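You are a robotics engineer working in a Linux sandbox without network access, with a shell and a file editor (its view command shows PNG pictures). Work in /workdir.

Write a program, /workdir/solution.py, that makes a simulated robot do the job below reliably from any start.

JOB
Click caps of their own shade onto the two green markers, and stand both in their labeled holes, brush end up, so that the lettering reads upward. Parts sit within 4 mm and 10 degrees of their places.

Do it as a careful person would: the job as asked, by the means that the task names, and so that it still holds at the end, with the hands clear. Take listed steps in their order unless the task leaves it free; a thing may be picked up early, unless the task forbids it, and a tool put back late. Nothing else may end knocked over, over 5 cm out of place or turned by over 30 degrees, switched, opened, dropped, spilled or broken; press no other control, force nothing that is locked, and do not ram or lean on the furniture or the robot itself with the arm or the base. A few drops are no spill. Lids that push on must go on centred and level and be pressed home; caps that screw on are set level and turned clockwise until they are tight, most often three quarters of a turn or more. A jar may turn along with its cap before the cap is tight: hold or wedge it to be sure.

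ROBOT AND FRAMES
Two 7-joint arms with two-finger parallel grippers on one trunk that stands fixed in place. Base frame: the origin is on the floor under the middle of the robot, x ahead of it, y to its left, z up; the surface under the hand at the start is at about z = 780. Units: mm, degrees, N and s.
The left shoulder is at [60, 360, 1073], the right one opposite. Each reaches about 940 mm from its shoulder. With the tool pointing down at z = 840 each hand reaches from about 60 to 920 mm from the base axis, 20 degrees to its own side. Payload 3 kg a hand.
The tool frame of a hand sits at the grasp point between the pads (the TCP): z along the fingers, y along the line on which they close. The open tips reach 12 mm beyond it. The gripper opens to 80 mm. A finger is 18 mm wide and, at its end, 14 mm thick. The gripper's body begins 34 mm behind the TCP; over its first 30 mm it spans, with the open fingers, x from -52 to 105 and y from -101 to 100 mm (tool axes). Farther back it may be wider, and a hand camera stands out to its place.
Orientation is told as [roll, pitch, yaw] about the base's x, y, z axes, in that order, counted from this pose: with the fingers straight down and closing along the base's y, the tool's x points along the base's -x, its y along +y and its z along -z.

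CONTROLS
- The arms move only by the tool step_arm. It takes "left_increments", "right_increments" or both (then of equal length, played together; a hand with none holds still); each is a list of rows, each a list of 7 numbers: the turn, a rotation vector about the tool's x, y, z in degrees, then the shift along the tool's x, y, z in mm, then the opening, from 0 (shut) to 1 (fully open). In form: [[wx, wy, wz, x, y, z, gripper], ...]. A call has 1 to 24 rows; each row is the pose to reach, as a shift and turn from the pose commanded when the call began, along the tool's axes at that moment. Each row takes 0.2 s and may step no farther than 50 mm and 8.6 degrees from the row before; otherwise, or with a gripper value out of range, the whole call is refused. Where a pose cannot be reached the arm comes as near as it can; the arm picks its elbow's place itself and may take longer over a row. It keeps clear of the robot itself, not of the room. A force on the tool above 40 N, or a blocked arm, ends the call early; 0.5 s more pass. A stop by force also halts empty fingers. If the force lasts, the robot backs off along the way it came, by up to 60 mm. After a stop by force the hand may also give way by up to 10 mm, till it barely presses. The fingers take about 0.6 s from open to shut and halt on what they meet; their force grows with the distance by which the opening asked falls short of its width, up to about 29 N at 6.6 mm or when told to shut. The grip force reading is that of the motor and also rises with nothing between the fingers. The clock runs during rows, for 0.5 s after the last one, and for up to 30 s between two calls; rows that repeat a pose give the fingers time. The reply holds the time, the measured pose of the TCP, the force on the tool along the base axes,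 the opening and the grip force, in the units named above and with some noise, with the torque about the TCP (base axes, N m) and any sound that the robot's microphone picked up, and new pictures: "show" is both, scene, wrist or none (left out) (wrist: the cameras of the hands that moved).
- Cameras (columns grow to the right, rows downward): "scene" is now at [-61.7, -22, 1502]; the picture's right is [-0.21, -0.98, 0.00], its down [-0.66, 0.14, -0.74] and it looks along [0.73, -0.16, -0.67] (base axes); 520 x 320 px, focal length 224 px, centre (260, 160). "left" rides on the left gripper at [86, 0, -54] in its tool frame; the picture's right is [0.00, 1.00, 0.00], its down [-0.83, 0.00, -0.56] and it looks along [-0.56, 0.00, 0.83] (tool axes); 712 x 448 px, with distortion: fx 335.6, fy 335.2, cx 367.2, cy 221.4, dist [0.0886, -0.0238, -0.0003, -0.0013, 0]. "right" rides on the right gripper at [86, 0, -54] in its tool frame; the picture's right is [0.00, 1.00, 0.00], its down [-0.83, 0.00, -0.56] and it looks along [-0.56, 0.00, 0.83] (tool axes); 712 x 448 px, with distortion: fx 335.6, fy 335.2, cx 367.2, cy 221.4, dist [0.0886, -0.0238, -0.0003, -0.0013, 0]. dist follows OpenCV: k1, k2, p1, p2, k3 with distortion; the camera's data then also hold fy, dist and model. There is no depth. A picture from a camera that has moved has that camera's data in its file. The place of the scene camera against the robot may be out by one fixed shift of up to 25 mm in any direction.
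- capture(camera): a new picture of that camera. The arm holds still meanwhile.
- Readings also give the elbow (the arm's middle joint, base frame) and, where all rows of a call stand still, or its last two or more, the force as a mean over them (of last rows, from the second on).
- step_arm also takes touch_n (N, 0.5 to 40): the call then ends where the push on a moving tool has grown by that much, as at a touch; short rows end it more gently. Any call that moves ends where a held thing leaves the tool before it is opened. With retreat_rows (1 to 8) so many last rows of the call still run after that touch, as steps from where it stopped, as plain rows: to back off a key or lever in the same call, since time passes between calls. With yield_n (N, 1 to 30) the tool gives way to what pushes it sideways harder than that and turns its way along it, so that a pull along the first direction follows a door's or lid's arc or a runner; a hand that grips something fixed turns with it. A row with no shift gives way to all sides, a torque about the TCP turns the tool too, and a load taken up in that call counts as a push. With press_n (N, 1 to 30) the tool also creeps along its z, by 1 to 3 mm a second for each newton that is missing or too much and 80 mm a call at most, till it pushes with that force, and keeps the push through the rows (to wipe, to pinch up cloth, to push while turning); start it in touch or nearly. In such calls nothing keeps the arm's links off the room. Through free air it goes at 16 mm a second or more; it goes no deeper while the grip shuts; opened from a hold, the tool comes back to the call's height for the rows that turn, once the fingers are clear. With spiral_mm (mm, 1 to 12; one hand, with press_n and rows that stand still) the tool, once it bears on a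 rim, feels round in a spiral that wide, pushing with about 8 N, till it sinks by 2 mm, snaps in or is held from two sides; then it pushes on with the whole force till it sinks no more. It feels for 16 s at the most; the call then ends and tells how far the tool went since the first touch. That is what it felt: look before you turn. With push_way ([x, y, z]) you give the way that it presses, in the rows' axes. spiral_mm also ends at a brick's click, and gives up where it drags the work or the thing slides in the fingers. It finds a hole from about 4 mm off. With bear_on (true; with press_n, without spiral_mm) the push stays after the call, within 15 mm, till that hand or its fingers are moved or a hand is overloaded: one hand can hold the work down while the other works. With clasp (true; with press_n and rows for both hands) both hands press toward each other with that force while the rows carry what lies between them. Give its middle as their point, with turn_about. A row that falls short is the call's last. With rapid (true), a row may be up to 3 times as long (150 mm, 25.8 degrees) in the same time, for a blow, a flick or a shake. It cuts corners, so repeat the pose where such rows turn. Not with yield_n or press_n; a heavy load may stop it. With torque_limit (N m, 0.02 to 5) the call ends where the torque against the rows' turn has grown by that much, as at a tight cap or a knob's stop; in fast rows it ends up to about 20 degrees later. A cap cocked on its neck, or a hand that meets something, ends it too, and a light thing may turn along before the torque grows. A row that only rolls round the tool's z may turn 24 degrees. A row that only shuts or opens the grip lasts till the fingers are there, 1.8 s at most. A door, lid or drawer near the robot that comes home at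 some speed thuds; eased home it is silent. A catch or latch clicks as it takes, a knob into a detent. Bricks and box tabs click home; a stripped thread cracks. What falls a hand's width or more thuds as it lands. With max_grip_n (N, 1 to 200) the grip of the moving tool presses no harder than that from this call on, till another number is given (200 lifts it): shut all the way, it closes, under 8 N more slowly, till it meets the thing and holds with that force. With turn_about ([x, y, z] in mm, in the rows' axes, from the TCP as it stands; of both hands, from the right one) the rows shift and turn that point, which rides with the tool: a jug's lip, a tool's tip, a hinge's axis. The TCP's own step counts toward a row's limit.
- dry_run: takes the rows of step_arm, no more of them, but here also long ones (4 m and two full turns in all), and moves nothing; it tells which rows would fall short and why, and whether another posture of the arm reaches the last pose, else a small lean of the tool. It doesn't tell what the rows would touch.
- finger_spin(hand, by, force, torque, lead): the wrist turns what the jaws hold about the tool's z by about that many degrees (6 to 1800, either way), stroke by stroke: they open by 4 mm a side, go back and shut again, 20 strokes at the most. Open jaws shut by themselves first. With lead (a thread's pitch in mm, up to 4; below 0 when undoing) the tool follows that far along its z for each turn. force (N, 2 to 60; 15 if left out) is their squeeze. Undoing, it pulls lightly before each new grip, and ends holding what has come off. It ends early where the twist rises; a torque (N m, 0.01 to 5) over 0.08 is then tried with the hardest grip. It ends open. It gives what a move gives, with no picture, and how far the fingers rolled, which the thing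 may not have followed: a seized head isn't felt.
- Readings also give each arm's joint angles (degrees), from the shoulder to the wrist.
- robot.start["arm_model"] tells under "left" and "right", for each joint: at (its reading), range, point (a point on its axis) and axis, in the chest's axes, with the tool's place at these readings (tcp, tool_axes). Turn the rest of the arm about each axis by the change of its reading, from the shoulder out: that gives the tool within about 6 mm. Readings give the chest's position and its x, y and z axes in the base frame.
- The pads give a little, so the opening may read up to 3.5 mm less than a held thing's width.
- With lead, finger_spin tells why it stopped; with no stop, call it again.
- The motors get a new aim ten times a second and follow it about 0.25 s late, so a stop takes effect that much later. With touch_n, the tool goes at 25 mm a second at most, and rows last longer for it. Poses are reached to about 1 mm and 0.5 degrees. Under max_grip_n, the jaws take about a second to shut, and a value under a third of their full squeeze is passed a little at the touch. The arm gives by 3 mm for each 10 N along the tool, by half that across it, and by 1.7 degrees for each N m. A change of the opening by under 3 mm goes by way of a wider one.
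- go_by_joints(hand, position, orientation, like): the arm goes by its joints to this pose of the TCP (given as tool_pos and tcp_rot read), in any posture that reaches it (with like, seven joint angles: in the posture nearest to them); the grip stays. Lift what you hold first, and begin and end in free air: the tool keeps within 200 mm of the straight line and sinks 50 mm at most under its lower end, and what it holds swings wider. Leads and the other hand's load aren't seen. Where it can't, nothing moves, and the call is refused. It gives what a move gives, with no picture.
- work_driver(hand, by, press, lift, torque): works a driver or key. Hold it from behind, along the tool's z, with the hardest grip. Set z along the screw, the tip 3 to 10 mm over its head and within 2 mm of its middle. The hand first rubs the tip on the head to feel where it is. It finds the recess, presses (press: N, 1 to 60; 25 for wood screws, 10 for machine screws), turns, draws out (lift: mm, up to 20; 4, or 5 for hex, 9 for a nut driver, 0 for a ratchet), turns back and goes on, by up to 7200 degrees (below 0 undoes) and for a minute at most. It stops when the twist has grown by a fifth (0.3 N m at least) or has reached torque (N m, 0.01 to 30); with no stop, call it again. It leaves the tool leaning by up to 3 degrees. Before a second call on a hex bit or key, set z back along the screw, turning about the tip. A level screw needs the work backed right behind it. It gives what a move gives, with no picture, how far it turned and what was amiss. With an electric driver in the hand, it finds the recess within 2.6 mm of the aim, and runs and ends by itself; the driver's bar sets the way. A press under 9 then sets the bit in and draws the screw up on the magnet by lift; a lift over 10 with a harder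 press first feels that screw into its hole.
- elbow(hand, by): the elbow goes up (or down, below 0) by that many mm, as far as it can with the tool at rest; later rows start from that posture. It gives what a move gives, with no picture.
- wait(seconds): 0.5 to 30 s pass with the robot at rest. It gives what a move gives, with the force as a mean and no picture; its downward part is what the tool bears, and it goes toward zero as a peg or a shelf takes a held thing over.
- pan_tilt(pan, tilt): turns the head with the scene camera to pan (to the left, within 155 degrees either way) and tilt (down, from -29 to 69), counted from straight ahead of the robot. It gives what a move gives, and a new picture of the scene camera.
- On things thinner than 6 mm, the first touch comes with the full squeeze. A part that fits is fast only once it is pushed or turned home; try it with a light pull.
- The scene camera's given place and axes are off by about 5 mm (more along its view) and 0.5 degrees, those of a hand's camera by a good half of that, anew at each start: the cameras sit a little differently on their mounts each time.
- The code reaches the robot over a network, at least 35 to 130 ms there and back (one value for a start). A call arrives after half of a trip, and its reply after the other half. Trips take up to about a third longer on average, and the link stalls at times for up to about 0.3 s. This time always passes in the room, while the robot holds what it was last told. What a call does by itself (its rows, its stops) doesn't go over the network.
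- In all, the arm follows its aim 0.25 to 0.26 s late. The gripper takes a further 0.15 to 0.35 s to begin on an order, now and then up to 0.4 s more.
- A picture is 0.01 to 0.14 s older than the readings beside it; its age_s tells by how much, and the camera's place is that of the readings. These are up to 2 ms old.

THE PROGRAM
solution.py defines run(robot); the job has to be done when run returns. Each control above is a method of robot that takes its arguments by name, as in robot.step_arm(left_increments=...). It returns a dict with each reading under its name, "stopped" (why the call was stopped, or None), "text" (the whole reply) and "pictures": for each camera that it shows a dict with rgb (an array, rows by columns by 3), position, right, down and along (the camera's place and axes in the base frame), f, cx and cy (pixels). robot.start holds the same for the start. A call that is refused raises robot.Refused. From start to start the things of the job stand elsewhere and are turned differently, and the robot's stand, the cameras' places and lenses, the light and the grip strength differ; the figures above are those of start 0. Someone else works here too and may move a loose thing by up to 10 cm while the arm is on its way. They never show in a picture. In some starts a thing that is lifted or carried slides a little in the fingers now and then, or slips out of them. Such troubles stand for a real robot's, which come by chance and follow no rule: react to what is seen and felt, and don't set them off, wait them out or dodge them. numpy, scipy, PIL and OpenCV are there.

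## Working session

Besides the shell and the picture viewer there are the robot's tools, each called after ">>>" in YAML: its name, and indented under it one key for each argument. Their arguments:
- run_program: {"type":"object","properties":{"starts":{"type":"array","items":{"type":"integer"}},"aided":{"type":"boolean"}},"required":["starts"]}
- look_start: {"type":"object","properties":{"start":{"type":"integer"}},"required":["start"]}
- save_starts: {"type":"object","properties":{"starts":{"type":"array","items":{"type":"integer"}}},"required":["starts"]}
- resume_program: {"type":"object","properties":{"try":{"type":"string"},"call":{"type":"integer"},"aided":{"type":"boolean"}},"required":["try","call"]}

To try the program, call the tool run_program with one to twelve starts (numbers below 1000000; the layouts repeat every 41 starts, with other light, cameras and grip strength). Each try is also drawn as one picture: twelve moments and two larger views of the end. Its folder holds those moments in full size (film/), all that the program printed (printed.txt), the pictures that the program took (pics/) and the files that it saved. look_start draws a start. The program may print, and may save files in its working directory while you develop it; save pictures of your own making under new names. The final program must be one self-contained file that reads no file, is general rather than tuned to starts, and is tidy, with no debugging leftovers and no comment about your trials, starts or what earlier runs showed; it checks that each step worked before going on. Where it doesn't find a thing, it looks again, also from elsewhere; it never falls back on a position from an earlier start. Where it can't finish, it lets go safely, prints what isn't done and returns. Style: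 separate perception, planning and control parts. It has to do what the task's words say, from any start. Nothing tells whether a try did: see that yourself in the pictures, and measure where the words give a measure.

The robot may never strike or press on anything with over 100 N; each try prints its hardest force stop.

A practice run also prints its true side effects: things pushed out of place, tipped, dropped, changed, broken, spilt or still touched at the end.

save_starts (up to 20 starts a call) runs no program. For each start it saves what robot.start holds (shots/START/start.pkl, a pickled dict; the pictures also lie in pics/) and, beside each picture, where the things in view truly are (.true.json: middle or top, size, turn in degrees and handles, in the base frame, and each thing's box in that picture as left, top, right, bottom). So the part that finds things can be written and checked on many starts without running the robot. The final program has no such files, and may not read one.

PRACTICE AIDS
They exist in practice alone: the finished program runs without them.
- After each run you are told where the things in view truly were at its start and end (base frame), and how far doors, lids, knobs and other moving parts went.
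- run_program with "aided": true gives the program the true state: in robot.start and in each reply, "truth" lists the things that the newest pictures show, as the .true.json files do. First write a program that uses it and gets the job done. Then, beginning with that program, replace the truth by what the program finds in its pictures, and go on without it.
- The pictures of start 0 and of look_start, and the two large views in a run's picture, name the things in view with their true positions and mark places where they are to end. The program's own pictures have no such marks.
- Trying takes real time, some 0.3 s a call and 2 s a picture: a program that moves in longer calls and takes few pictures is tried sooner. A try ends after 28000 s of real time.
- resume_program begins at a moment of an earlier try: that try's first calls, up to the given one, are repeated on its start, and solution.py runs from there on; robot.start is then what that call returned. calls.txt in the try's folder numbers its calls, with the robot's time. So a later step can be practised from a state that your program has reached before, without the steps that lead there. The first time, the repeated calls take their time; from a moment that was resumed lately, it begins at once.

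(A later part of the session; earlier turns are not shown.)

>>> run_program:
  starts: [10,13,14,17,19,20]
  aided: true

```text
start 10: the program ran to its end; ended at 873 s after 485 calls; force stops 0; side effects: none; picture: runs/026_start10/film.png
truly, at the start (base frame, mm): light green marker middle [647.0, -204.0, 790.0], turned 175.0 degrees; dark green marker middle [801.0, 174.0, 786.0], turned -113.0 degrees; light green brush tip cap middle [659.0, 75.0, 787.0], turned 63.0 degrees; light green fine tip cap middle [819.0, 200.0, 787.0], turned 84.0 degrees; dark green brush tip cap middle [674.0, 163.0, 797.0], turned -77.0 degrees; spray button middle [680.0, 525.0, 892.0], slid to -0.0 (shut 0.0, open 6.0); grid paper pad middle [639.0, -114.0, 782.0], turned -75.0 degrees; stamp cleaner spray middle [680.0, 525.0, 830.0], turned -90.0 degrees; white card panel middle [698.0, -345.0, 780.0]; turtle card strip middle [625.0, -84.0, 784.0]; stamp scrubber middle [675.0, 390.0, 786.0], turned -88.0 degrees; wooden marker stand middle [660.0, 262.0, 803.0], turned -90.0 degrees; square punch lever middle [904.0, -350.0, 833.0], turned to -0.0 degrees (shut 0.0, open 20.0); green card strip middle [690.0, -460.0, 780.0]; star stamp middle [795.0, 455.0, 789.0], turned -70.0 degrees; flower stamp middle [800.0, 375.0, 789.0], turned -100.0 degrees
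truly, at the end (base frame, mm): light green marker middle [659.0, 243.0, 884.0], turned 180.0 degrees; dark green marker middle [660.0, 283.0, 884.0], turned -176.0 degrees; light green brush tip cap middle [659.0, 243.0, 931.0], turned 0.0 degrees; dark green brush tip cap middle [660.0, 283.0, 931.0], turned 93.0 degrees; stamp cleaner spray middle [680.0, 525.0, 830.0], turned -90.0 degrees; stamp scrubber middle [675.0, 390.0, 786.0], turned -88.0 degrees; dark green fine tip cap middle [660.0, 283.0, 807.0], turned 4.0 degrees; green card strip middle [690.0, -460.0, 780.0]; wooden marker stand middle [660.0, 262.0, 803.0], turned -90.0 degrees; white card panel middle [698.0, -345.0, 780.0]; dotted embossing plate middle [675.0, -625.0, 783.0], turned -88.0 degrees; star stamp middle [795.0, 455.0, 789.0], turned -70.0 degrees; flower stamp middle [800.0, 375.0, 789.0], turned -100.0 degrees; gift box lid middle [675.0, 690.0, 816.0], turned -84.0 degrees; gift box middle [675.0, 690.0, 800.0], turned -84.0 degrees; thanks stamp middle [795.0, 285.0, 789.0], turned -82.0 degrees
truly, parts that move: spray button slides from 0 (shut) to 6 (open) mm: -0 at the start, -0 to -0 on the way, -0 at the end; square punch lever turns from 0 (shut) to 20 (open) degrees: -0 at the start, -0 to -0 on the way, -0 at the end; turtle stamp case lid turns from 0 (shut) to 178 (open) degrees: -0 at the start, -0 to -0 on the way, -0 at the end
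Setback: something slipped out of the left hand

start 13: the program ran to its end; ended at 651 s after 364 calls; force stops 0; side effects: none; picture: runs/026_start13/film.png
truly, at the start (base frame, mm): light green marker middle [564.0, -304.0, 790.0], turned 141.0 degrees; dark green marker middle [651.0, -16.0, 786.0], turned -129.0 degrees; light green brush tip cap middle [729.0, -78.0, 787.0], turned 29.0 degrees; light green fine tip cap middle [715.0, 13.0, 787.0], turned 64.0 degrees; dark green brush tip cap middle [526.0, 8.0, 797.0], turned -93.0 degrees; grid paper pad middle [607.0, -225.0, 782.0], turned -109.0 degrees; turtle card strip middle [612.0, -192.0, 784.0]; spray button middle [580.0, 375.0, 892.0], slid to -0.0 (shut 0.0, open 6.0); wooden marker stand middle [560.0, 112.0, 803.0], turned -90.0 degrees; stamp scrubber middle [575.0, 240.0, 786.0], turned -88.0 degrees; thanks stamp middle [695.0, 135.0, 789.0], turned -82.0 degrees; dark green fine tip cap middle [591.0, 32.0, 787.0], turned 51.0 degrees; stamp cleaner spray middle [580.0, 375.0, 830.0], turned -90.0 degrees; flower stamp middle [700.0, 225.0, 789.0], turned -100.0 degrees; white card panel middle [598.0, -495.0, 780.0]; star stamp middle [695.0, 305.0, 789.0], turned -70.0 degrees
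truly, at the end (base frame, mm): light green marker middle [560.0, 92.0, 884.0], turned -180.0 degrees; dark green marker middle [560.0, 131.0, 884.0], turned 180.0 degrees; light green brush tip cap middle [560.0, 92.0, 931.0], turned 0.0 degrees; dark green brush tip cap middle [560.0, 131.0, 931.0], turned -1.0 degrees; stamp cleaner spray middle [580.0, 375.0, 830.0], turned -90.0 degrees; gift box lid middle [575.0, 540.0, 816.0], turned -84.0 degrees; gift box middle [575.0, 540.0, 800.0], turned -84.0 degrees; white card panel middle [598.0, -495.0, 780.0]; stamp scrubber middle [575.0, 240.0, 786.0], turned -88.0 degrees; green card strip middle [590.0, -610.0, 780.0]; grid paper pad middle [607.0, -225.0, 782.0], turned -109.0 degrees; star stamp middle [695.0, 305.0, 789.0], turned -70.0 degrees; turtle card strip middle [612.0, -192.0, 784.0]; dark green fine tip cap middle [560.0, 131.0, 807.0], turned 0.0 degrees; wooden marker stand middle [560.0, 112.0, 803.0], turned -90.0 degrees; flower stamp middle [700.0, 225.0, 789.0], turned -100.0 degrees
truly, parts that move: spray button slides from 0 (shut) to 6 (open) mm: -0 at the start, -0 to -0 on the way, -0 at the end; turtle stamp case lid turns from 0 (shut) to 178 (open) degrees: -0 at the start, -0 to -0 on the way, -0 at the end; square punch lever turns from 0 (shut) to 20 (open) degrees: -0 at the start, -0 to -0 on the way, -0 at the end; square punch ram slides from 0 (shut) to 8 (open) mm: -0 at the start, -0 to -0 on the way, -0 at the end

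start 14: the program ran to its end; ended at 1161 s after 681 calls; force stops 0; side effects: marker dark/cap on the floor; picture: runs/026_start14/film.png
truly, at the start (base frame, mm): light green marker middle [593.0, -152.0, 790.0], turned 148.0 degrees; dark green marker middle [716.0, 182.0, 786.0], turned -125.0 degrees; light green brush tip cap middle [731.0, 92.0, 787.0], turned 36.0 degrees; light green fine tip cap middle [757.0, 250.0, 787.0], turned 37.0 degrees; dark green brush tip cap middle [589.0, 198.0, 797.0], turned -89.0 degrees; spray button middle [630.0, 575.0, 892.0], slid to -0.0 (shut 0.0, open 6.0); wooden marker stand middle [610.0, 312.0, 803.0], turned -90.0 degrees; stamp scrubber middle [625.0, 440.0, 786.0], turned -88.0 degrees; stamp cleaner spray middle [630.0, 575.0, 830.0], turned -90.0 degrees; flower stamp middle [750.0, 425.0, 789.0], turned -100.0 degrees; thanks stamp middle [745.0, 335.0, 789.0], turned -82.0 degrees; star stamp middle [745.0, 505.0, 789.0], turned -70.0 degrees; dark green fine tip cap middle [653.0, 226.0, 787.0], turned 55.0 degrees; turtle card strip middle [628.0, -35.0, 784.0]; grid paper pad middle [627.0, -68.0, 782.0], turned -102.0 degrees; gift box lid middle [625.0, 740.0, 816.0], turned -84.0 degrees
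truly, at the end (base frame, mm): light green marker middle [611.0, 293.0, 884.0], turned -180.0 degrees; dark green marker middle [485.0, 192.0, 786.0], turned -90.0 degrees; light green brush tip cap middle [611.0, 293.0, 931.0], turned 0.0 degrees; light green fine tip cap middle [611.0, 293.0, 807.0], turned 180.0 degrees; wooden marker stand middle [610.0, 312.0, 803.0], turned -90.0 degrees; stamp scrubber middle [625.0, 440.0, 786.0], turned -88.0 degrees; green card strip middle [640.0, -410.0, 780.0]; stamp cleaner spray middle [630.0, 575.0, 830.0], turned -90.0 degrees; dotted embossing plate middle [625.0, -575.0, 783.0], turned -88.0 degrees; white card panel middle [648.0, -295.0, 780.0]; dark green fine tip cap middle [408.0, 192.0, 787.0], turned 90.0 degrees; flower stamp middle [750.0, 425.0, 789.0], turned -100.0 degrees; thanks stamp middle [745.0, 335.0, 789.0], turned -82.0 degrees; small white card middle [760.0, -565.0, 780.0]; gift box lid middle [625.0, 740.0, 816.0], turned -84.0 degrees; gift box middle [625.0, 740.0, 800.0], turned -84.0 degrees
truly, parts that move: spray button slides from 0 (shut) to 6 (open) mm: -0 at the start, -0 to -0 on the way, -0 at the end; square punch lever turns from 0 (shut) to 20 (open) degrees: -0 at the start, -0 to -0 on the way, -0 at the end; turtle stamp case lid turns from 0 (shut) to 178 (open) degrees: -0 at the start, -0 to -0 on the way, -0 at the end; square punch ram slides from 0 (shut) to 8 (open) mm: -0 at the start, -0 to -0 on the way, -0 at the end
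Setback: something slipped out of the right hand
Not found: a dark green cap
Not done: the dark green marker does not stand capped in its hole.

start 17: the program ran to its end; ended at 11618 s after 4518 calls; force stops 0; side effects: none; picture: runs/026_start17/film.png
truly, at the start (base frame, mm): light green marker middle [624.0, -204.0, 790.0], turned 139.0 degrees; dark green marker middle [787.0, 85.0, 786.0], turned -126.0 degrees; light green brush tip cap middle [800.0, 13.0, 787.0], turned 27.0 degrees; light green fine tip cap middle [803.0, 135.0, 787.0], turned 43.0 degrees; dark green brush tip cap middle [661.0, 103.0, 797.0], turned -91.0 degrees; grid paper pad middle [672.0, -128.0, 782.0], turned -111.0 degrees; turtle card strip middle [678.0, -95.0, 784.0]; white card panel middle [698.0, -395.0, 780.0]; spray button middle [680.0, 475.0, 892.0], slid to -0.0 (shut 0.0, open 6.0); wooden marker stand middle [660.0, 212.0, 803.0], turned -90.0 degrees; stamp scrubber middle [675.0, 340.0, 786.0], turned -88.0 degrees; green card strip middle [690.0, -510.0, 780.0]; stamp cleaner spray middle [680.0, 475.0, 830.0], turned -90.0 degrees; square punch lever middle [904.0, -400.0, 833.0], turned to -0.0 degrees (shut 0.0, open 20.0); turtle stamp middle [894.0, -29.0, 789.0], turned -40.0 degrees; turtle stamp case lid middle [939.0, -179.0, 794.0], turned to -0.0 degrees (shut 0.0, open 178.0)
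truly, at the end (base frame, mm): light green marker middle [624.0, -204.0, 790.0], turned 139.0 degrees; dark green marker middle [787.0, 85.0, 786.0], turned -126.0 degrees; light green brush tip cap middle [800.0, 13.0, 787.0], turned 27.0 degrees; light green fine tip cap middle [803.0, 135.0, 787.0], turned 43.0 degrees; dark green brush tip cap middle [680.0, -132.0, 804.0], turned 176.0 degrees; spray button middle [680.0, 475.0, 892.0], slid to -0.0 (shut 0.0, open 6.0); stamp cleaner spray middle [680.0, 475.0, 830.0], turned -90.0 degrees; stamp scrubber middle [675.0, 340.0, 786.0], turned -88.0 degrees; white card panel middle [698.0, -395.0, 780.0]; green card strip middle [690.0, -510.0, 780.0]; wooden marker stand middle [660.0, 212.0, 803.0], turned -90.0 degrees; gift box lid middle [675.0, 640.0, 816.0], turned -84.0 degrees; gift box middle [675.0, 640.0, 800.0], turned -84.0 degrees; star stamp middle [795.0, 405.0, 789.0], turned -70.0 degrees; flower stamp middle [800.0, 325.0, 789.0], turned -100.0 degrees; dotted embossing plate middle [675.0, -675.0, 783.0], turned -88.0 degrees
truly, parts that move: spray button slides from 0 (shut) to 6 (open) mm: -0 at the start, -0 to -0 on the way, -0 at the end; square punch lever turns from 0 (shut) to 20 (open) degrees: -0 at the start, -0 to -0 on the way, -0 at the end; turtle stamp case lid turns from 0 (shut) to 178 (open) degrees: -0 at the start, -0 to -0 on the way, -0 at the end; square punch ram slides from 0 (shut) to 8 (open) mm: -0 at the start, -0 to -0 on the way, -0 at the end
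Setback: something slipped out of the right hand
Setback: the cap is no longer where it was
Setback: the cap is no longer where it was
Setback: the cap is no longer where it was
Setback: the cap is no longer where it was
Setback: the cap is no longer where it was
Setback: the cap is no longer where it was
Setback: the cap is no longer where it was
Setback: the cap is no longer where it was
Setback: the cap is no longer where it was
Setback: the cap is no longer where it was
Setback: the cap is no longer where it was
Setback: the cap is no longer where it was
Setback: the cap is no longer where it was
Setback: the cap is no longer where it was
Setback: the cap is no longer where it was
Setback: the cap is no longer where it was
Setback: the cap is no longer where it was
Setback: the cap is no longer where it was
Setback: the cap is no longer where it was
Setback: the cap is no longer where it was
Setback: the cap is no longer where it was
Setback: the cap is no longer where it was
Setback: the cap is no longer where it was
Setback: the cap is no longer where it was
Setback: the cap is no longer where it was
Setback: the cap is no longer where it was
Setback: the cap is no longer where it was
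Setback: the cap is no longer where it was
Setback: the cap is no longer where it was
Setback: the cap is no longer where it was
Setback: the cap is no longer where it was
Setback: the cap is no longer where it was
Setback: the cap is no longer where it was
Setback: the cap is no longer where it was
Setback: the cap is no longer where it was
Setback: the cap is no longer where it was
Setback: the cap is no longer where it was
Setback: the cap is no longer where it was
Setback: the cap is no longer where it was
Setback: the cap is no longer where it was
Setback: the cap is no longer where it was
Setback: the cap is no longer where it was
Setback: the cap is no longer where it was
Setback: the cap is no longer where it was
Setback: the cap is no longer where it was
Setback: the cap is no longer where it was
Setback: the cap is no longer where it was
Setback: the cap is no longer where it was
Setback: the cap is no longer where it was
Setback: the cap is no longer where it was
Setback: the cap is no longer where it was
Setback: the cap is no longer where it was
Setback: the cap is no longer where it was
Not done: the dark green marker does not stand capped in its hole.
Not done: the light green marker does not stand capped in its hole.

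start 19: the program ran to its end; ended at 693 s after 385 calls; force stops 0; side effects: none; picture: runs/026_start19/film.png
truly, at the start (base frame, mm): light green marker middle [630.0, -324.0, 790.0], turned 154.0 degrees; dark green marker middle [771.0, -22.0, 786.0], turned -126.0 degrees; light green brush tip cap middle [742.0, -68.0, 787.0], turned 42.0 degrees; light green fine tip cap middle [733.0, 76.0, 787.0], turned 67.0 degrees; dark green brush tip cap middle [645.0, -5.0, 797.0], turned -90.0 degrees; spray button middle [680.0, 375.0, 892.0], slid to -0.0 (shut 0.0, open 6.0); stamp scrubber middle [675.0, 240.0, 786.0], turned -88.0 degrees; wooden marker stand middle [660.0, 112.0, 803.0], turned -90.0 degrees; stamp cleaner spray middle [680.0, 375.0, 830.0], turned -90.0 degrees; turtle card strip middle [652.0, -204.0, 784.0]; grid paper pad middle [655.0, -238.0, 782.0], turned -96.0 degrees; flower stamp middle [800.0, 225.0, 789.0], turned -100.0 degrees; thanks stamp middle [795.0, 135.0, 789.0], turned -82.0 degrees; star stamp middle [795.0, 305.0, 789.0], turned -70.0 degrees; dark green fine tip cap middle [709.0, 22.0, 787.0], turned 54.0 degrees; gold ink pad lid middle [920.0, 225.0, 794.0], turned -93.0 degrees
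truly, at the end (base frame, mm): light green marker middle [661.0, 92.0, 884.0], turned -174.0 degrees; dark green marker middle [661.0, 133.0, 884.0], turned 179.0 degrees; light green brush tip cap middle [660.0, 92.0, 931.0], turned 6.0 degrees; dark green brush tip cap middle [661.0, 133.0, 931.0], turned 180.0 degrees; stamp cleaner spray middle [680.0, 375.0, 830.0], turned -90.0 degrees; gift box lid middle [675.0, 540.0, 816.0], turned -84.0 degrees; gift box middle [675.0, 540.0, 800.0], turned -84.0 degrees; white card panel middle [698.0, -495.0, 780.0]; grid paper pad middle [655.0, -237.0, 782.0], turned -96.0 degrees; stamp scrubber middle [675.0, 240.0, 786.0], turned -88.0 degrees; turtle card strip middle [652.0, -204.0, 784.0]; green card strip middle [690.0, -610.0, 780.0]; star stamp middle [795.0, 305.0, 789.0], turned -70.0 degrees; dark green fine tip cap middle [661.0, 133.0, 807.0], turned -1.0 degrees; wooden marker stand middle [660.0, 112.0, 803.0], turned -90.0 degrees; flower stamp middle [800.0, 225.0, 789.0], turned -100.0 degrees
truly, parts that move: spray button slides from 0 (shut) to 6 (open) mm: -0 at the start, -0 to -0 on the way, -0 at the end; turtle stamp case lid turns from 0 (shut) to 178 (open) degrees: -0 at the start, -0 to -0 on the way, -0 at the end; square punch ram slides from 0 (shut) to 8 (open) mm: -0 at the start, -0 to -0 on the way, -0 at the end; stamp press lid turns from 0 (shut) to 178 (open) degrees: -0 at the start, -0 to -0 on the way, -0 at the end; square punch lever turns from 0 (shut) to 20 (open) degrees: -0 at the start, -0 to -0 on the way, -0 at the end

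start 20: the program ran to its end; ended at 667 s after 372 calls; force stops 0; side effects: none; picture: runs/026_start20/film.png
truly, at the start (base frame, mm): light green marker middle [629.0, -232.0, 790.0], turned 148.0 degrees; dark green marker middle [709.0, 84.0, 786.0], turned -120.0 degrees; light green brush tip cap middle [769.0, 11.0, 787.0], turned 35.0 degrees; light green fine tip cap middle [702.0, 170.0, 787.0], turned 77.0 degrees; dark green brush tip cap middle [581.0, 88.0, 797.0], turned -84.0 degrees; spray button middle [630.0, 475.0, 892.0], slid to -0.0 (shut 0.0, open 6.0); wooden marker stand middle [610.0, 212.0, 803.0], turned -90.0 degrees; stamp scrubber middle [625.0, 340.0, 786.0], turned -88.0 degrees; stamp cleaner spray middle [630.0, 475.0, 830.0], turned -90.0 degrees; grid paper pad middle [664.0, -149.0, 782.0], turned -102.0 degrees; flower stamp middle [750.0, 325.0, 789.0], turned -100.0 degrees; turtle card strip middle [665.0, -115.0, 784.0]; thanks stamp middle [745.0, 235.0, 789.0], turned -82.0 degrees; white card panel middle [648.0, -395.0, 780.0]; star stamp middle [745.0, 405.0, 789.0], turned -70.0 degrees; dark green fine tip cap middle [642.0, 121.0, 787.0], turned 60.0 degrees
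truly, at the end (base frame, mm): light green marker middle [610.0, 193.0, 884.0], turned -180.0 degrees; dark green marker middle [610.0, 233.0, 884.0], turned -180.0 degrees; light green brush tip cap middle [610.0, 193.0, 931.0], turned 0.0 degrees; dark green brush tip cap middle [610.0, 233.0, 931.0], turned -179.0 degrees; stamp cleaner spray middle [630.0, 475.0, 830.0], turned -90.0 degrees; stamp scrubber middle [625.0, 340.0, 786.0], turned -88.0 degrees; white card panel middle [648.0, -395.0, 780.0]; green card strip middle [640.0, -510.0, 780.0]; dark green fine tip cap middle [610.0, 233.0, 807.0], turned 0.0 degrees; wooden marker stand middle [610.0, 212.0, 803.0], turned -90.0 degrees; gift box lid middle [625.0, 640.0, 816.0], turned -84.0 degrees; gift box middle [625.0, 640.0, 800.0], turned -84.0 degrees; star stamp middle [745.0, 405.0, 789.0], turned -70.0 degrees; flower stamp middle [750.0, 325.0, 789.0], turned -100.0 degrees; dotted embossing plate middle [625.0, -675.0, 783.0], turned -88.0 degrees; thanks stamp middle [745.0, 235.0, 789.0], turned -82.0 degrees
truly, parts that move: spray button slides from 0 (shut) to 6 (open) mm: -0 at the start, -0 to -0 on the way, -0 at the end; turtle stamp case lid turns from 0 (shut) to 178 (open) degrees: -0 at the start, -0 to -0 on the way, -0 at the end; square punch lever turns from 0 (shut) to 20 (open) degrees: -0 at the start, -0 to -0 on the way, -0 at the end
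```

```bash
cd /workdir; ls; ls runs | tail -20; wc -l src/*.py; cat mk.sh sm.sh lg.sh
```

```text
__pycache__
ba.pkl
ba.py
cal.pkl
crop.py
dev
fing.py
lg.sh
m1.py
m2.py
m3.py
m4.py
m5.py
mk.sh
mont.py
old
pics
raw.py
rows0.pkl
rows20.pkl
runs
shots
show.py
sm.sh
solution.py
src
start0
t_askew.py
t_cal.py
t_capcrop.py
t_chk.py
t_crop.py
t_crop2.py
t_det.py
t_fit.py
t_held.py
t_heldall.py
t_pairs.py
t_plan.py
t_sum.py
t_truth.py
t_views.py
t_wave.py
t_x.py
tab.py
tv.sh
v
024_start15
024_start17
024_start18
024_start5
024_start8
024_start9
025_start10
025_start13
025_start14
025_start17
025_start18
025_start5
025_start8
025_start9
026_start10
026_start13
026_start14
026_start17
026_start19
026_start20
  160 src/a_geometry.py
  162 src/b1_camera.py
  122 src/b2_fit.py
  328 src/b3_detect.py
  114 src/b4_world.py
   83 src/c1_arm.py
  344 src/c2_plan.py
  128 src/d1_body.py
  420 src/d2_job.py
 1861 total
#!/bin/bash
cd /workdir; cat src/*.py > solution.py; for f in "$@"; do cat dev/$f.py >> solution.py; done; python3 -m py_compile solution.py && wc -l solution.py
#!/bin/bash
# sm.sh run [from to]: the main events
./lg.sh $1 ${2:-0} ${3:-9999} "absorb\|  slide\|TOUCH\|force on the tool changed\|None \[\]\|measured <\|inspected" | sed -e 's/ s[-0-9.]* l[-0-9.]*//' -e 's/; the commanded pose is now the measured one//' | cut -c1-200
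#!/bin/bash
# lg.sh run from to [pattern to drop]
awk -v a=$2 -v b=$3 '{match($0,/#[0-9]+/); n=substr($0,RSTART+1,RLENGTH-1)+0; if(n>=a&&n<=b) print}' runs/$1/log.txt | grep -v "${4:-absorb}" | sed -e 's/stopped in row \([0-9]*\) ([a-z]* hand): the force on the tool changed by as much as was asked; the commanded pose now lies on the row.s line, as far along as the tool got/TOUCH/' -e 's/  */ /g' -e 's/ up-\?0.00//g' -e 's/ None \[\]//' -e 's/fit_held <[^>]*grip\([^>]*\)> -> <\([a-z]* [a-z]*\)[^>]* \(s[-0-9.]*\) l[^>]*grip/fit_held \2 \1 -> \3 /' | cut -c1-260
```

```bash
cd /workdir; cat src/a_geometry.py src/b1_camera.py src/b2_fit.py
```

```text
"""Cap the two green markers and stand them, brush end up, in their labeled holes.

One hand holds a marker while the other clicks on caps of its shade. Each capped marker is
laid on bare table; then they are taken up again near the brush end and lowered into the stand.
Units are mm, degrees and N. Poses are 4 x 4 matrices, in the base frame unless said otherwise.
"""
import copy
import itertools
import warnings
from dataclasses import dataclass, field
from functools import cached_property, lru_cache

import cv2
import numpy as np
from scipy.ndimage import gaussian_filter1d, map_coordinates
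from scipy.spatial.distance import cdist
from scipy.spatial.transform import Rotation

HANDS = ("left", "right")
OTHER = {"left": "right", "right": "left"}
SIDE = {"left": 1, "right": -1}
UP = np.array([0.0, 0.0, 1.0])
TOOL_DOWN = np.diag([-1.0, 1.0, -1.0])
TABLE_Z = 780.0
WORK_RADIUS = 1050.0
FAR = 50.0  # clearances beyond this are all alike

# A part's x runs along it: toward a cap's mouth, toward a marker's brush end.
BARREL_HALF, BARREL_RADIUS = 44.0, 6.5
CAP_HALF, CAP_RADIUS = 17.5, 6.75
NECK_END, NIB_END = 62.5, 70.5
CAPPED_HALF = BARREL_HALF + 2 * CAP_HALF
SHADES = ("dark", "light")
PALE = 0.48  # blue over green, midway between the two shades of cap

# The stand's origin is the middle of its top; x runs along the row of holes, y toward the labels.
STAND_HALF, STAND_HEIGHT = (40.0, 26.0), 46.0
HOLE_PITCH, HOLE_DEPTH = 20.0, 36.0


# ---------------------------------------------------------------- geometry

def unit(v):
    v = np.asarray(v, float)
    return v / np.linalg.norm(v, axis=-1, keepdims=True)


def pose(position=(0, 0, 0), rotation=np.eye(3)):
    T = np.eye(4)
    T[:3, :3], T[:3, 3] = rotation, position
    return T


def shift(x=0.0, y=0.0, z=0.0):
    return pose((x, y, z))


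def turn(x=0.0, y=0.0, z=0.0):
    """Rotation given as a rotation vector in degrees."""
    return pose(rotation=cv2.Rodrigues(np.radians(np.array([x, y, z], float)))[0])


def frame(position, x, z):
    """Pose with the given x axis and its z axis as near to z as that allows."""
    x = unit(x)
    y = unit(np.cross(z, x))
    return pose(position, np.c_[x, y, np.cross(x, y)])


def inverse(T):
    return pose(-T[:3, :3].T @ T[:3, 3], T[:3, :3].T)


def carry(T, points):
    return np.asarray(points, float) @ T[:3, :3].T + T[:3, 3]


def rotation_vector(R):
    return np.degrees(Rotation.from_matrix(R).as_rotvec())


def gap(A, B):
    """Distance and angle between two poses."""
    return (np.linalg.norm(A[:3, 3] - B[:3, 3]),
            np.linalg.norm(rotation_vector(A[:3, :3].T @ B[:3, :3])))


def between(A, B, share):
    """The pose that share of the way from A to B."""
    D = inverse(A) @ B
    return A @ shift(*share * D[:3, 3]) @ turn(*share * rotation_vector(D[:3, :3]))


def tool_pose(position, angles):
    return pose(position, Rotation.from_euler("xyz", angles, degrees=True).as_matrix() @ TOOL_DOWN)


def tool_angles(T):
    with warnings.catch_warnings():
        warnings.simplefilter("ignore")
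        return Rotation.from_matrix(T[:3, :3] @ TOOL_DOWN).as_euler("xyz", degrees=True)


class Solid:
    """Boxes, each a low and a high corner, with points spread over them for measuring clearances."""

    def __init__(self, boxes):
        self.boxes = np.array(boxes, float)
        skins = []
        for low, high in self.boxes:
            step = 5 if min(high - low) < 19 else 12 if min(high - low) < 100 else 20
            grid = np.stack(np.meshgrid(*(np.linspace(a, b, 2 + int((b - a) / step)) for a, b in zip(low, high))), -1)
            skins.append(grid[((grid == low) | (grid == high)).any(-1)])
        self.points = np.vstack(skins)

    def distance(self, T, points):
        """From the solid at pose T to the nearest of some points, FAR at most; below 0 for a point inside."""
        points = carry(inverse(T), points)
        rough = np.maximum(self.boxes[:, 0].min(0) - points, points - self.boxes[:, 1].max(0)).max(1)
        if rough.min() > FAR:
            return FAR
        points = points[rough <= FAR, None]
        outside = np.maximum(self.boxes[:, 0] - points, points - self.boxes[:, 1])
        distances = np.linalg.norm(np.maximum(outside, 0), axis=-1) + np.minimum(outside.max(-1), 0)
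        return min(distances.min(), FAR)

    def hides(self, T, eye, points):
        """Whether the solid at pose T, taken 1 mm larger, comes between an eye and each of some points."""
        rays = np.moveaxis((points - eye) @ T[:3, :3] + 1e-9, -1, 0)[..., None]
        sides = np.moveaxis(self.boxes + [[-1], [1]] - carry(inverse(T), eye), 0, -1)
        low, high = ([bound / ray for bound, ray in zip(side, rays)] for side in sides)
        enter, leave = np.minimum(low, high).max(0), np.maximum(low, high).min(0)
        return ((0 < enter) & (enter < np.minimum(leave, 1))).any(-1)


@lru_cache(None)
def hand_solid(opening):
    """Fingers, body, camera and wrist in the tool frame."""
    fingers = [((-half, min(a, b), z0), (half, max(a, b), z1)) for s in (-1, 1)
               for half, z0, z1, a, b in ((9, -6, 12, s * opening / 2, s * (opening / 2 + 15)),
                                          (11, -34, -6, s * (opening / 2 + 7), s * (opening / 2 + 27)))]
    return Solid(fingers + [((-33, -101, -100), (33, 101, -34)), ((-52, -35, -100), (-33, 35, -34)),
                            ((33, -18, -80), (105, 18, -34)), ((-52, -52, -250), (52, 52, -100))])


@lru_cache(None)
def part_solid(kind, capped):
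    def rod(x0, x1, radius):
        return (min(x0, x1), -radius, -radius), (max(x0, x1), radius, radius)

    if kind == "stand":
        return Solid([((-STAND_HALF[0], -STAND_HALF[1], -STAND_HEIGHT), (*STAND_HALF, 0))])
    if kind == "cap":
        return Solid([rod(-CAP_HALF, CAP_HALF, CAP_RADIUS)])
    return Solid([rod(-BARREL_HALF, BARREL_HALF, BARREL_RADIUS)]
                 + [rod(end * BARREL_HALF, end * CAPPED_HALF, CAP_RADIUS) for end in capped]
                 + [rod(end * a, end * b, radius) for end in {-1, 1} - capped
                    for a, b, radius in ((BARREL_HALF, 59, 4.9), (59, NIB_END, 2.5))])



# ---------------------------------------------------------------- perception: cameras


class View:
    """One picture, with its camera's pose and the colour maps that the parts show up in."""

    def __init__(self, picture, camera, gain=(1, 1, 1)):
        self.rgb = np.asarray(picture["rgb"], np.float32) * np.asarray(gain, np.float32)
        self.camera = camera
        self.screens = []  # solids in the way, each with its pose
        self.f = picture["f"]
        self.matrix = np.array([[self.f, 0, picture["cx"]],
                                [0, picture.get("fy", self.f), picture["cy"]], [0, 0, 1]], float)
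        self.dist = np.array(picture.get("dist", np.zeros(5)), float)

    def project(self, points):
        q = (np.asarray(points, float) - self.camera[:3, 3]) @ self.camera[:3, :3]
        depth = np.maximum(q[..., 2], 1.0)
        x, y = q[..., 0] / depth, q[..., 1] / depth
        k1, k2, p1, p2, k3 = self.dist
        r = np.minimum(x * x + y * y, 2.0)
        radial = 1 + r * (k1 + r * (k2 + r * k3))
        u = x * radial + 2 * p1 * x * y + p2 * (r + 2 * x * x)
        v = y * radial + 2 * p2 * x * y + p1 * (r + 2 * y * y)
        return np.stack([u, v], -1) * self.matrix[[0, 1], [0, 1]] + self.matrix[:2, 2]

    def on_plane(self, pixels, z):
        flat = cv2.undistortPoints(np.asarray(pixels, float).reshape(-1, 1, 2), self.matrix, self.dist)
        rays = np.c_[flat.reshape(-1, 2), np.ones(len(flat))] @ self.camera[:3, :3].T
        eye = self.camera[:3, 3]
        return eye + rays * ((z - eye[2]) / np.minimum(rays[:, 2], -1e-3))[:, None]

    def scale(self, point):
        """Pixels per mm at a point."""
        return self.f / max((point - self.camera[:3, 3]) @ self.camera[:3, 2], 20.0)

    @cached_property
    def chroma(self):
        """Linear measures of greenness (caps, nibs) and blueness (barrels), for exact edges."""
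        r, g, b = self.rgb.transpose(2, 0, 1)
        return {"green": g - (r + b) / 2, "teal": (g + b) / 2 - r}

    @cached_property
    def likeness(self):
        """From 0 to 1, how much each pixel looks like a cap or nib, and like a barrel."""
        r, g, b = cv2.GaussianBlur(self.rgb, (0, 0), 0.6).transpose(2, 0, 1)
        cool = (g + b) / 2
        return {"green": ramp((g - (r + b) / 2) / (g + 15), 0.08, 0.2) * ramp((g - r) / (g + 15), -0.02, 0.05)
                * ramp((r - b) / (g + 15), -0.08, 0.02),
                "teal": ramp(cool, 190, 150) * np.minimum(ramp((b - r) / (cool + 15), 0.04, 0.14),
                                                          ramp((g - r) / (cool + 15), 0.02, 0.12))}

    def cover(self, pieces):
        """The pixels that convex pieces cover, each given by its corners."""
        mask = np.zeros(self.rgb.shape[:2], np.uint8)
        for corners in pieces:
            if (corners.mean(0) - self.camera[:3, 3]) @ self.camera[:3, 2] > 20:
                cv2.fillConvexPoly(mask, cv2.convexHull(np.round(self.project(corners)).astype(np.int32)), 1)
        return mask

    def behind(self, parts):
        """The same view, in which what lies behind these parts doesn't count."""
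        view = copy.copy(self)
        view.screens = self.screens + [(part.solid, part.pose) for part in parts]
        return view

    def relative_to(self, T):
        """The same view, with all places told in the frame of a pose."""
        view = copy.copy(self)
        view.camera = inverse(T) @ self.camera
        view.screens = [(solid, inverse(T) @ where) for solid, where in self.screens]
        return view

    def shows(self, points):
        """Whether each point is in the picture, with nothing known in the way."""
        points, pixels = np.asarray(points, float), self.project(points)
        shown = np.all((pixels >= 4) & (pixels <= np.array(self.rgb.shape[1::-1]) - 5), axis=-1)
        for solid, T in self.screens:
            shown[shown] = ~solid.hides(T, self.camera[:3, 3], points[shown])
        return shown


def ramp(values, zero, one):
    return np.clip((values - zero) / (one - zero), 0, 1)


def sample(image, pixels):
    return map_coordinates(image, [pixels[..., 1], pixels[..., 0]], order=1, mode="nearest")


def find_edges(image, pixels, normals, reach):
    """Along each normal, the offset of the steepest fall within reach, and its height."""
    offsets = np.arange(-reach - 3, reach + 3.01, 0.5)
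    profile = sample(image, pixels[:, None] + offsets[:, None] * normals[:, None])
    fall = -gaussian_filter1d(profile, 1.6, axis=1, order=1)
    near = np.exp(-0.5 * (offsets / (1.3 * reach)) ** 2) * (np.abs(offsets) <= reach)
    k = np.clip(np.argmax(fall * near, axis=1), 1, len(offsets) - 2)
    a, b, c = (fall[np.arange(len(k)), k + i] for i in (-1, 0, 1))
    peak = np.clip(0.5 * (a - c) / np.minimum(a - 2 * b + c, -1e-9), -1, 1)
    return offsets[k] + 0.5 * peak, np.maximum(b, 0)


def robust_step(residual, params, sigma, weight, width):
    """One Gauss-Newton step with outliers damped; the params' prior is 0 +- sigma."""
    r = residual(params)
    J = np.stack([residual(params + 0.01 * e) - r for e in np.eye(len(params))], 1) / 0.01
    w = weight / (1 + (r / width) ** 2)
    prior = width ** 2 / np.asarray(sigma, float) ** 2
    return params - np.linalg.solve(J.T @ (J * w[:, None]) + np.diag(prior), J.T @ (w * r) + prior * params)


def pad_edges(opening):
    """Points on the edges of the dark finger pads (tool frame), with tangents and outward normals."""
    edges = []
    for s in (-1, 1):
        y = opening / 2
        edges += [([8.65, s * (y + 9.42 - 0.012 * z), z], [0, 0, 1], [0, s, 0]) for z in np.linspace(-3, 7, 10)]
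        edges += [([x, s * (y + 8.05), -5.8], [1, 0, 0], [0, s, 0]) for x in np.linspace(-6, 6, 8)]
        edges += [([8.65, s * (y + d), 9.5], [0, 1, 0], [0, 0, 1]) for d in np.linspace(2.5, 7, 6)]
        edges += [([-8.0, s * (y + d), -5.8], [0, 1, 0], [-1, 0, 0]) for d in np.linspace(1.5, 6, 6)]
    return np.array(edges, float).transpose(1, 0, 2)


def calibrate(picture, tool, opening):
    """A hand camera's true pose in the tool frame and its white balance, from the open fingers.

    Also returns the share of the pads' outline that was found.
    """
    given = inverse(tool) @ pose(picture["position"], np.c_[picture["right"], picture["down"], picture["along"]])
    given[:3, :3] = Rotation.from_matrix(given[:3, :3]).as_matrix()
    view = View(picture, given)
    grey = view.rgb.mean(2)
    points, tangents, outward = pad_edges(opening)

    def pixels(params, where=points):
        view.camera = given @ shift(*params[:3]) @ turn(z=params[3])
        return view.project(where)

    zero = np.zeros(4)
    normals = unit((pixels(zero, points + 0.1 * tangents) - pixels(zero))[:, ::-1] * [1, -1])
    normals *= np.sign(((pixels(zero, points + 0.1 * outward) - pixels(zero)) * normals).sum(1))[:, None]
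    dark = -np.log(cv2.GaussianBlur(grey, (0, 0), 1.5) + 15)

    across = np.arange(-8, 8.1, 1.0)
    shifts = np.array(list(itertools.product(across, across, np.arange(-15, 15.1, 2.5))))
    at = pixels(zero, points - (shifts @ given[:3, :3].T)[:, None])
    contrast = np.clip(sample(dark, at - 3 * normals) - sample(dark, at + 3 * normals), -0.3, 0.7)
    params = np.r_[shifts[contrast.mean(1).argmax()], 0]
    for reach in (5, 3, 2, 2):
        at = pixels(params)
        offset, height = find_edges(dark if reach > 2 else -grey, at, normals, reach)
        found = at + offset[:, None] * normals
        weight = np.minimum(height / np.median(height), 1)
        for _ in range(3):
            params = robust_step(lambda p: ((pixels(p) - found) * normals).sum(1), params,
                                 (5, 5, 10, 0.5), weight, reach / 4)
    share = np.mean(np.abs(((pixels(params) - found) * normals).sum(1)) < 1)
    flanks = [[x, s * (opening / 2 + 7.8 - 0.12 * z), z] for s in (-1, 1) for x in (-3, 0, 3) for z in (-11, -14, -17)]
    white = np.array([np.median(sample(view.rgb[..., c], view.project(flanks))) for c in range(3)])
    return view.camera, white.mean() / white, share


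# ---------------------------------------------------------------- perception: fitting outlines

def square(x, radius, chamfer):
    a, b = radius, radius - chamfer
    return [[x, y, z] for y, z in ((a, -b), (a, b), (b, a), (-b, a), (-a, b), (-a, -b), (-b, -a), (b, -a))]


def disc(x, radius):
    return [[x, radius * np.cos(t), radius * np.sin(t)] for t in np.arange(12) * np.pi / 6]


def cap_corners(mouth, way):
    """A cap with its mouth at x = mouth and its closed end further along way."""
    back = mouth + way * 2 * CAP_HALF
    return np.array(square(mouth, CAP_RADIUS, 2.4) + square(back - way * 1.2, CAP_RADIUS, 2.4)
                    + square(back, CAP_RADIUS - 1.0, 2.0))


def cap_shape():
    """A shape is a list of convex pieces, each a colour and its corners."""
    return [("green", cap_corners(CAP_HALF, -1))]


def marker_shape(capped):
    pieces = [("teal", np.array(square(-BARREL_HALF, BARREL_RADIUS, 1.5) + square(BARREL_HALF, BARREL_RADIUS, 1.5)))]
    for end in (1, -1):
        if end in capped:
            pieces.append(("green", cap_corners(end * BARREL_HALF, end)))
            continue
        pieces.append(("teal", np.array(disc(end * BARREL_HALF, 4.9) + disc(end * 55.5, 4.9)
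                                        + disc(end * 60.0, 3.2) + disc(end * NECK_END, 2.4))))
        pieces.append(("green", np.array(disc(end * NECK_END, 1.9) + disc(end * (NIB_END - 3), 1.2)
                                         + disc(end * NIB_END, 0.3))))
    return pieces


def stand_shape():
    """The two green labels on the stand's top."""
    return [("green", np.array([[s * HOLE_PITCH + x, y, 0] for x in (-15.3, 15.3) for y in (12.6, 23.4)]))
            for s in (-1, 1)]


def within(hull, pixels):
    sides = np.roll(hull, -1, 0) - hull
    offsets = pixels[:, None] - hull
    return np.all(sides[:, 0] * offsets[..., 1] - sides[:, 1] * offsets[..., 0] >= 0, axis=1)


def outline(shape, T, view):
    """Points on the visible outline of a shape (in its own frame), their pixels, normals and colours."""
    hulls, lines = [], []
    for k, (colour, corners) in enumerate(shape):
        pixels = view.project(carry(T, corners))
        order = cv2.convexHull(pixels.astype(np.float32), returnPoints=False)[:, 0]
        hulls.append(pixels[order])
        lines += [(k, corners[a], corners[b]) for a, b in zip(order, np.roll(order, -1))]
    eye = carry(inverse(T), view.camera[:3, 3])
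    for k, (colour, corners) in enumerate(shape):
        if k and colour == "green" and abs(corners[0, 0]) == BARREL_HALF:
            for a, b in zip(corners[:8], np.roll(corners[:8], -1, 0)):
                if unit((a + b) * [0, 1, 1]) @ unit(eye - a) > 0.3:
                    lines.append((-k, *((a, b) if a[0] < 0 else (b, a))))
    starts, ends = (np.array([line[i] for line in lines]) for i in (1, 2))
    counts = np.round(np.linalg.norm(ends - starts, axis=1) / 1.2).astype(int)
    line = np.repeat(np.arange(len(lines)), counts)
    share = np.concatenate([(np.arange(n) + 0.5) / max(n, 1) for n in counts])
    along = (ends - starts)[line]
    points = starts[line] + share[:, None] * along
    piece = np.array([k for k, _, _ in lines])[line]
    pixels = view.project(carry(T, points))
    tangents = view.project(carry(T, points + 0.1 * unit(along))) - pixels
    normals = unit(tangents[:, ::-1] * [1, -1] + 1e-9)
    keep = view.shows(carry(T, points))
    for k, hull in enumerate(hulls):
        keep &= (piece < 0) | (piece == k) | ~within(hull, pixels + normals)
    colours = np.array([colour for colour, _ in shape])[np.abs(piece)]
    return points[keep], pixels[keep], normals[keep], colours[keep]


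def outline_score(shape, T, views):
    """From -1 to 1: how well the shape's colours fill its outline and end there."""
    scores = []
    for view in views:
        _, pixels, normals, colours = outline(shape, T, view)
        for colour, image in view.likeness.items():
            on = colours == colour
            step = max(1.5, {"green": 1.1, "teal": 2.2}[colour] * view.scale(T[:3, 3])) * normals
            scores += list(sample(image, (pixels - step)[on]) - sample(image, (pixels + step)[on]))
    return np.sum(scores) / max(len(scores), 40)


def fit_shape(shape, place, sigma, views, reaches=(5, 3, 2, 1, 1), params=None):
    """Moves a shape, whose pose is place(params), until its outline lies on the edges seen.

    Each round seeks the edges within one of the reaches (mm). Returns the params and their score.
    """
    params = np.zeros(len(sigma)) if params is None else np.array(params, float)
    for reach in reaches:
        T, terms = place(params), []
        for view in views:
            points, pixels, normals, colours = outline(shape, T, view)
            span = max(reach * view.scale(T[:3, 3]), 1.5)
            for colour in set(colours):
                on = colours == colour
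                exact = reach < 1
                offset, height = find_edges((view.chroma if exact else view.likeness)[colour],
                                            pixels[on], normals[on], span)
                weight = np.minimum(height / (3.0 if exact else 0.1), 1) ** 2
                terms.append((view, points[on], pixels[on] + offset[:, None] * normals[on], normals[on], weight))
        if not terms:
            break

        def residual(p):
            T = place(p)
            return np.concatenate([((view.project(carry(T, points)) - found) * normals).sum(1)
                                   for view, points, found, normals, _ in terms])

        for _ in range(2):
            params = robust_step(residual, params, sigma, np.concatenate([t[4] for t in terms]), max(span / 2, 0.8))
    return params, outline_score(shape, place(params), views)
```

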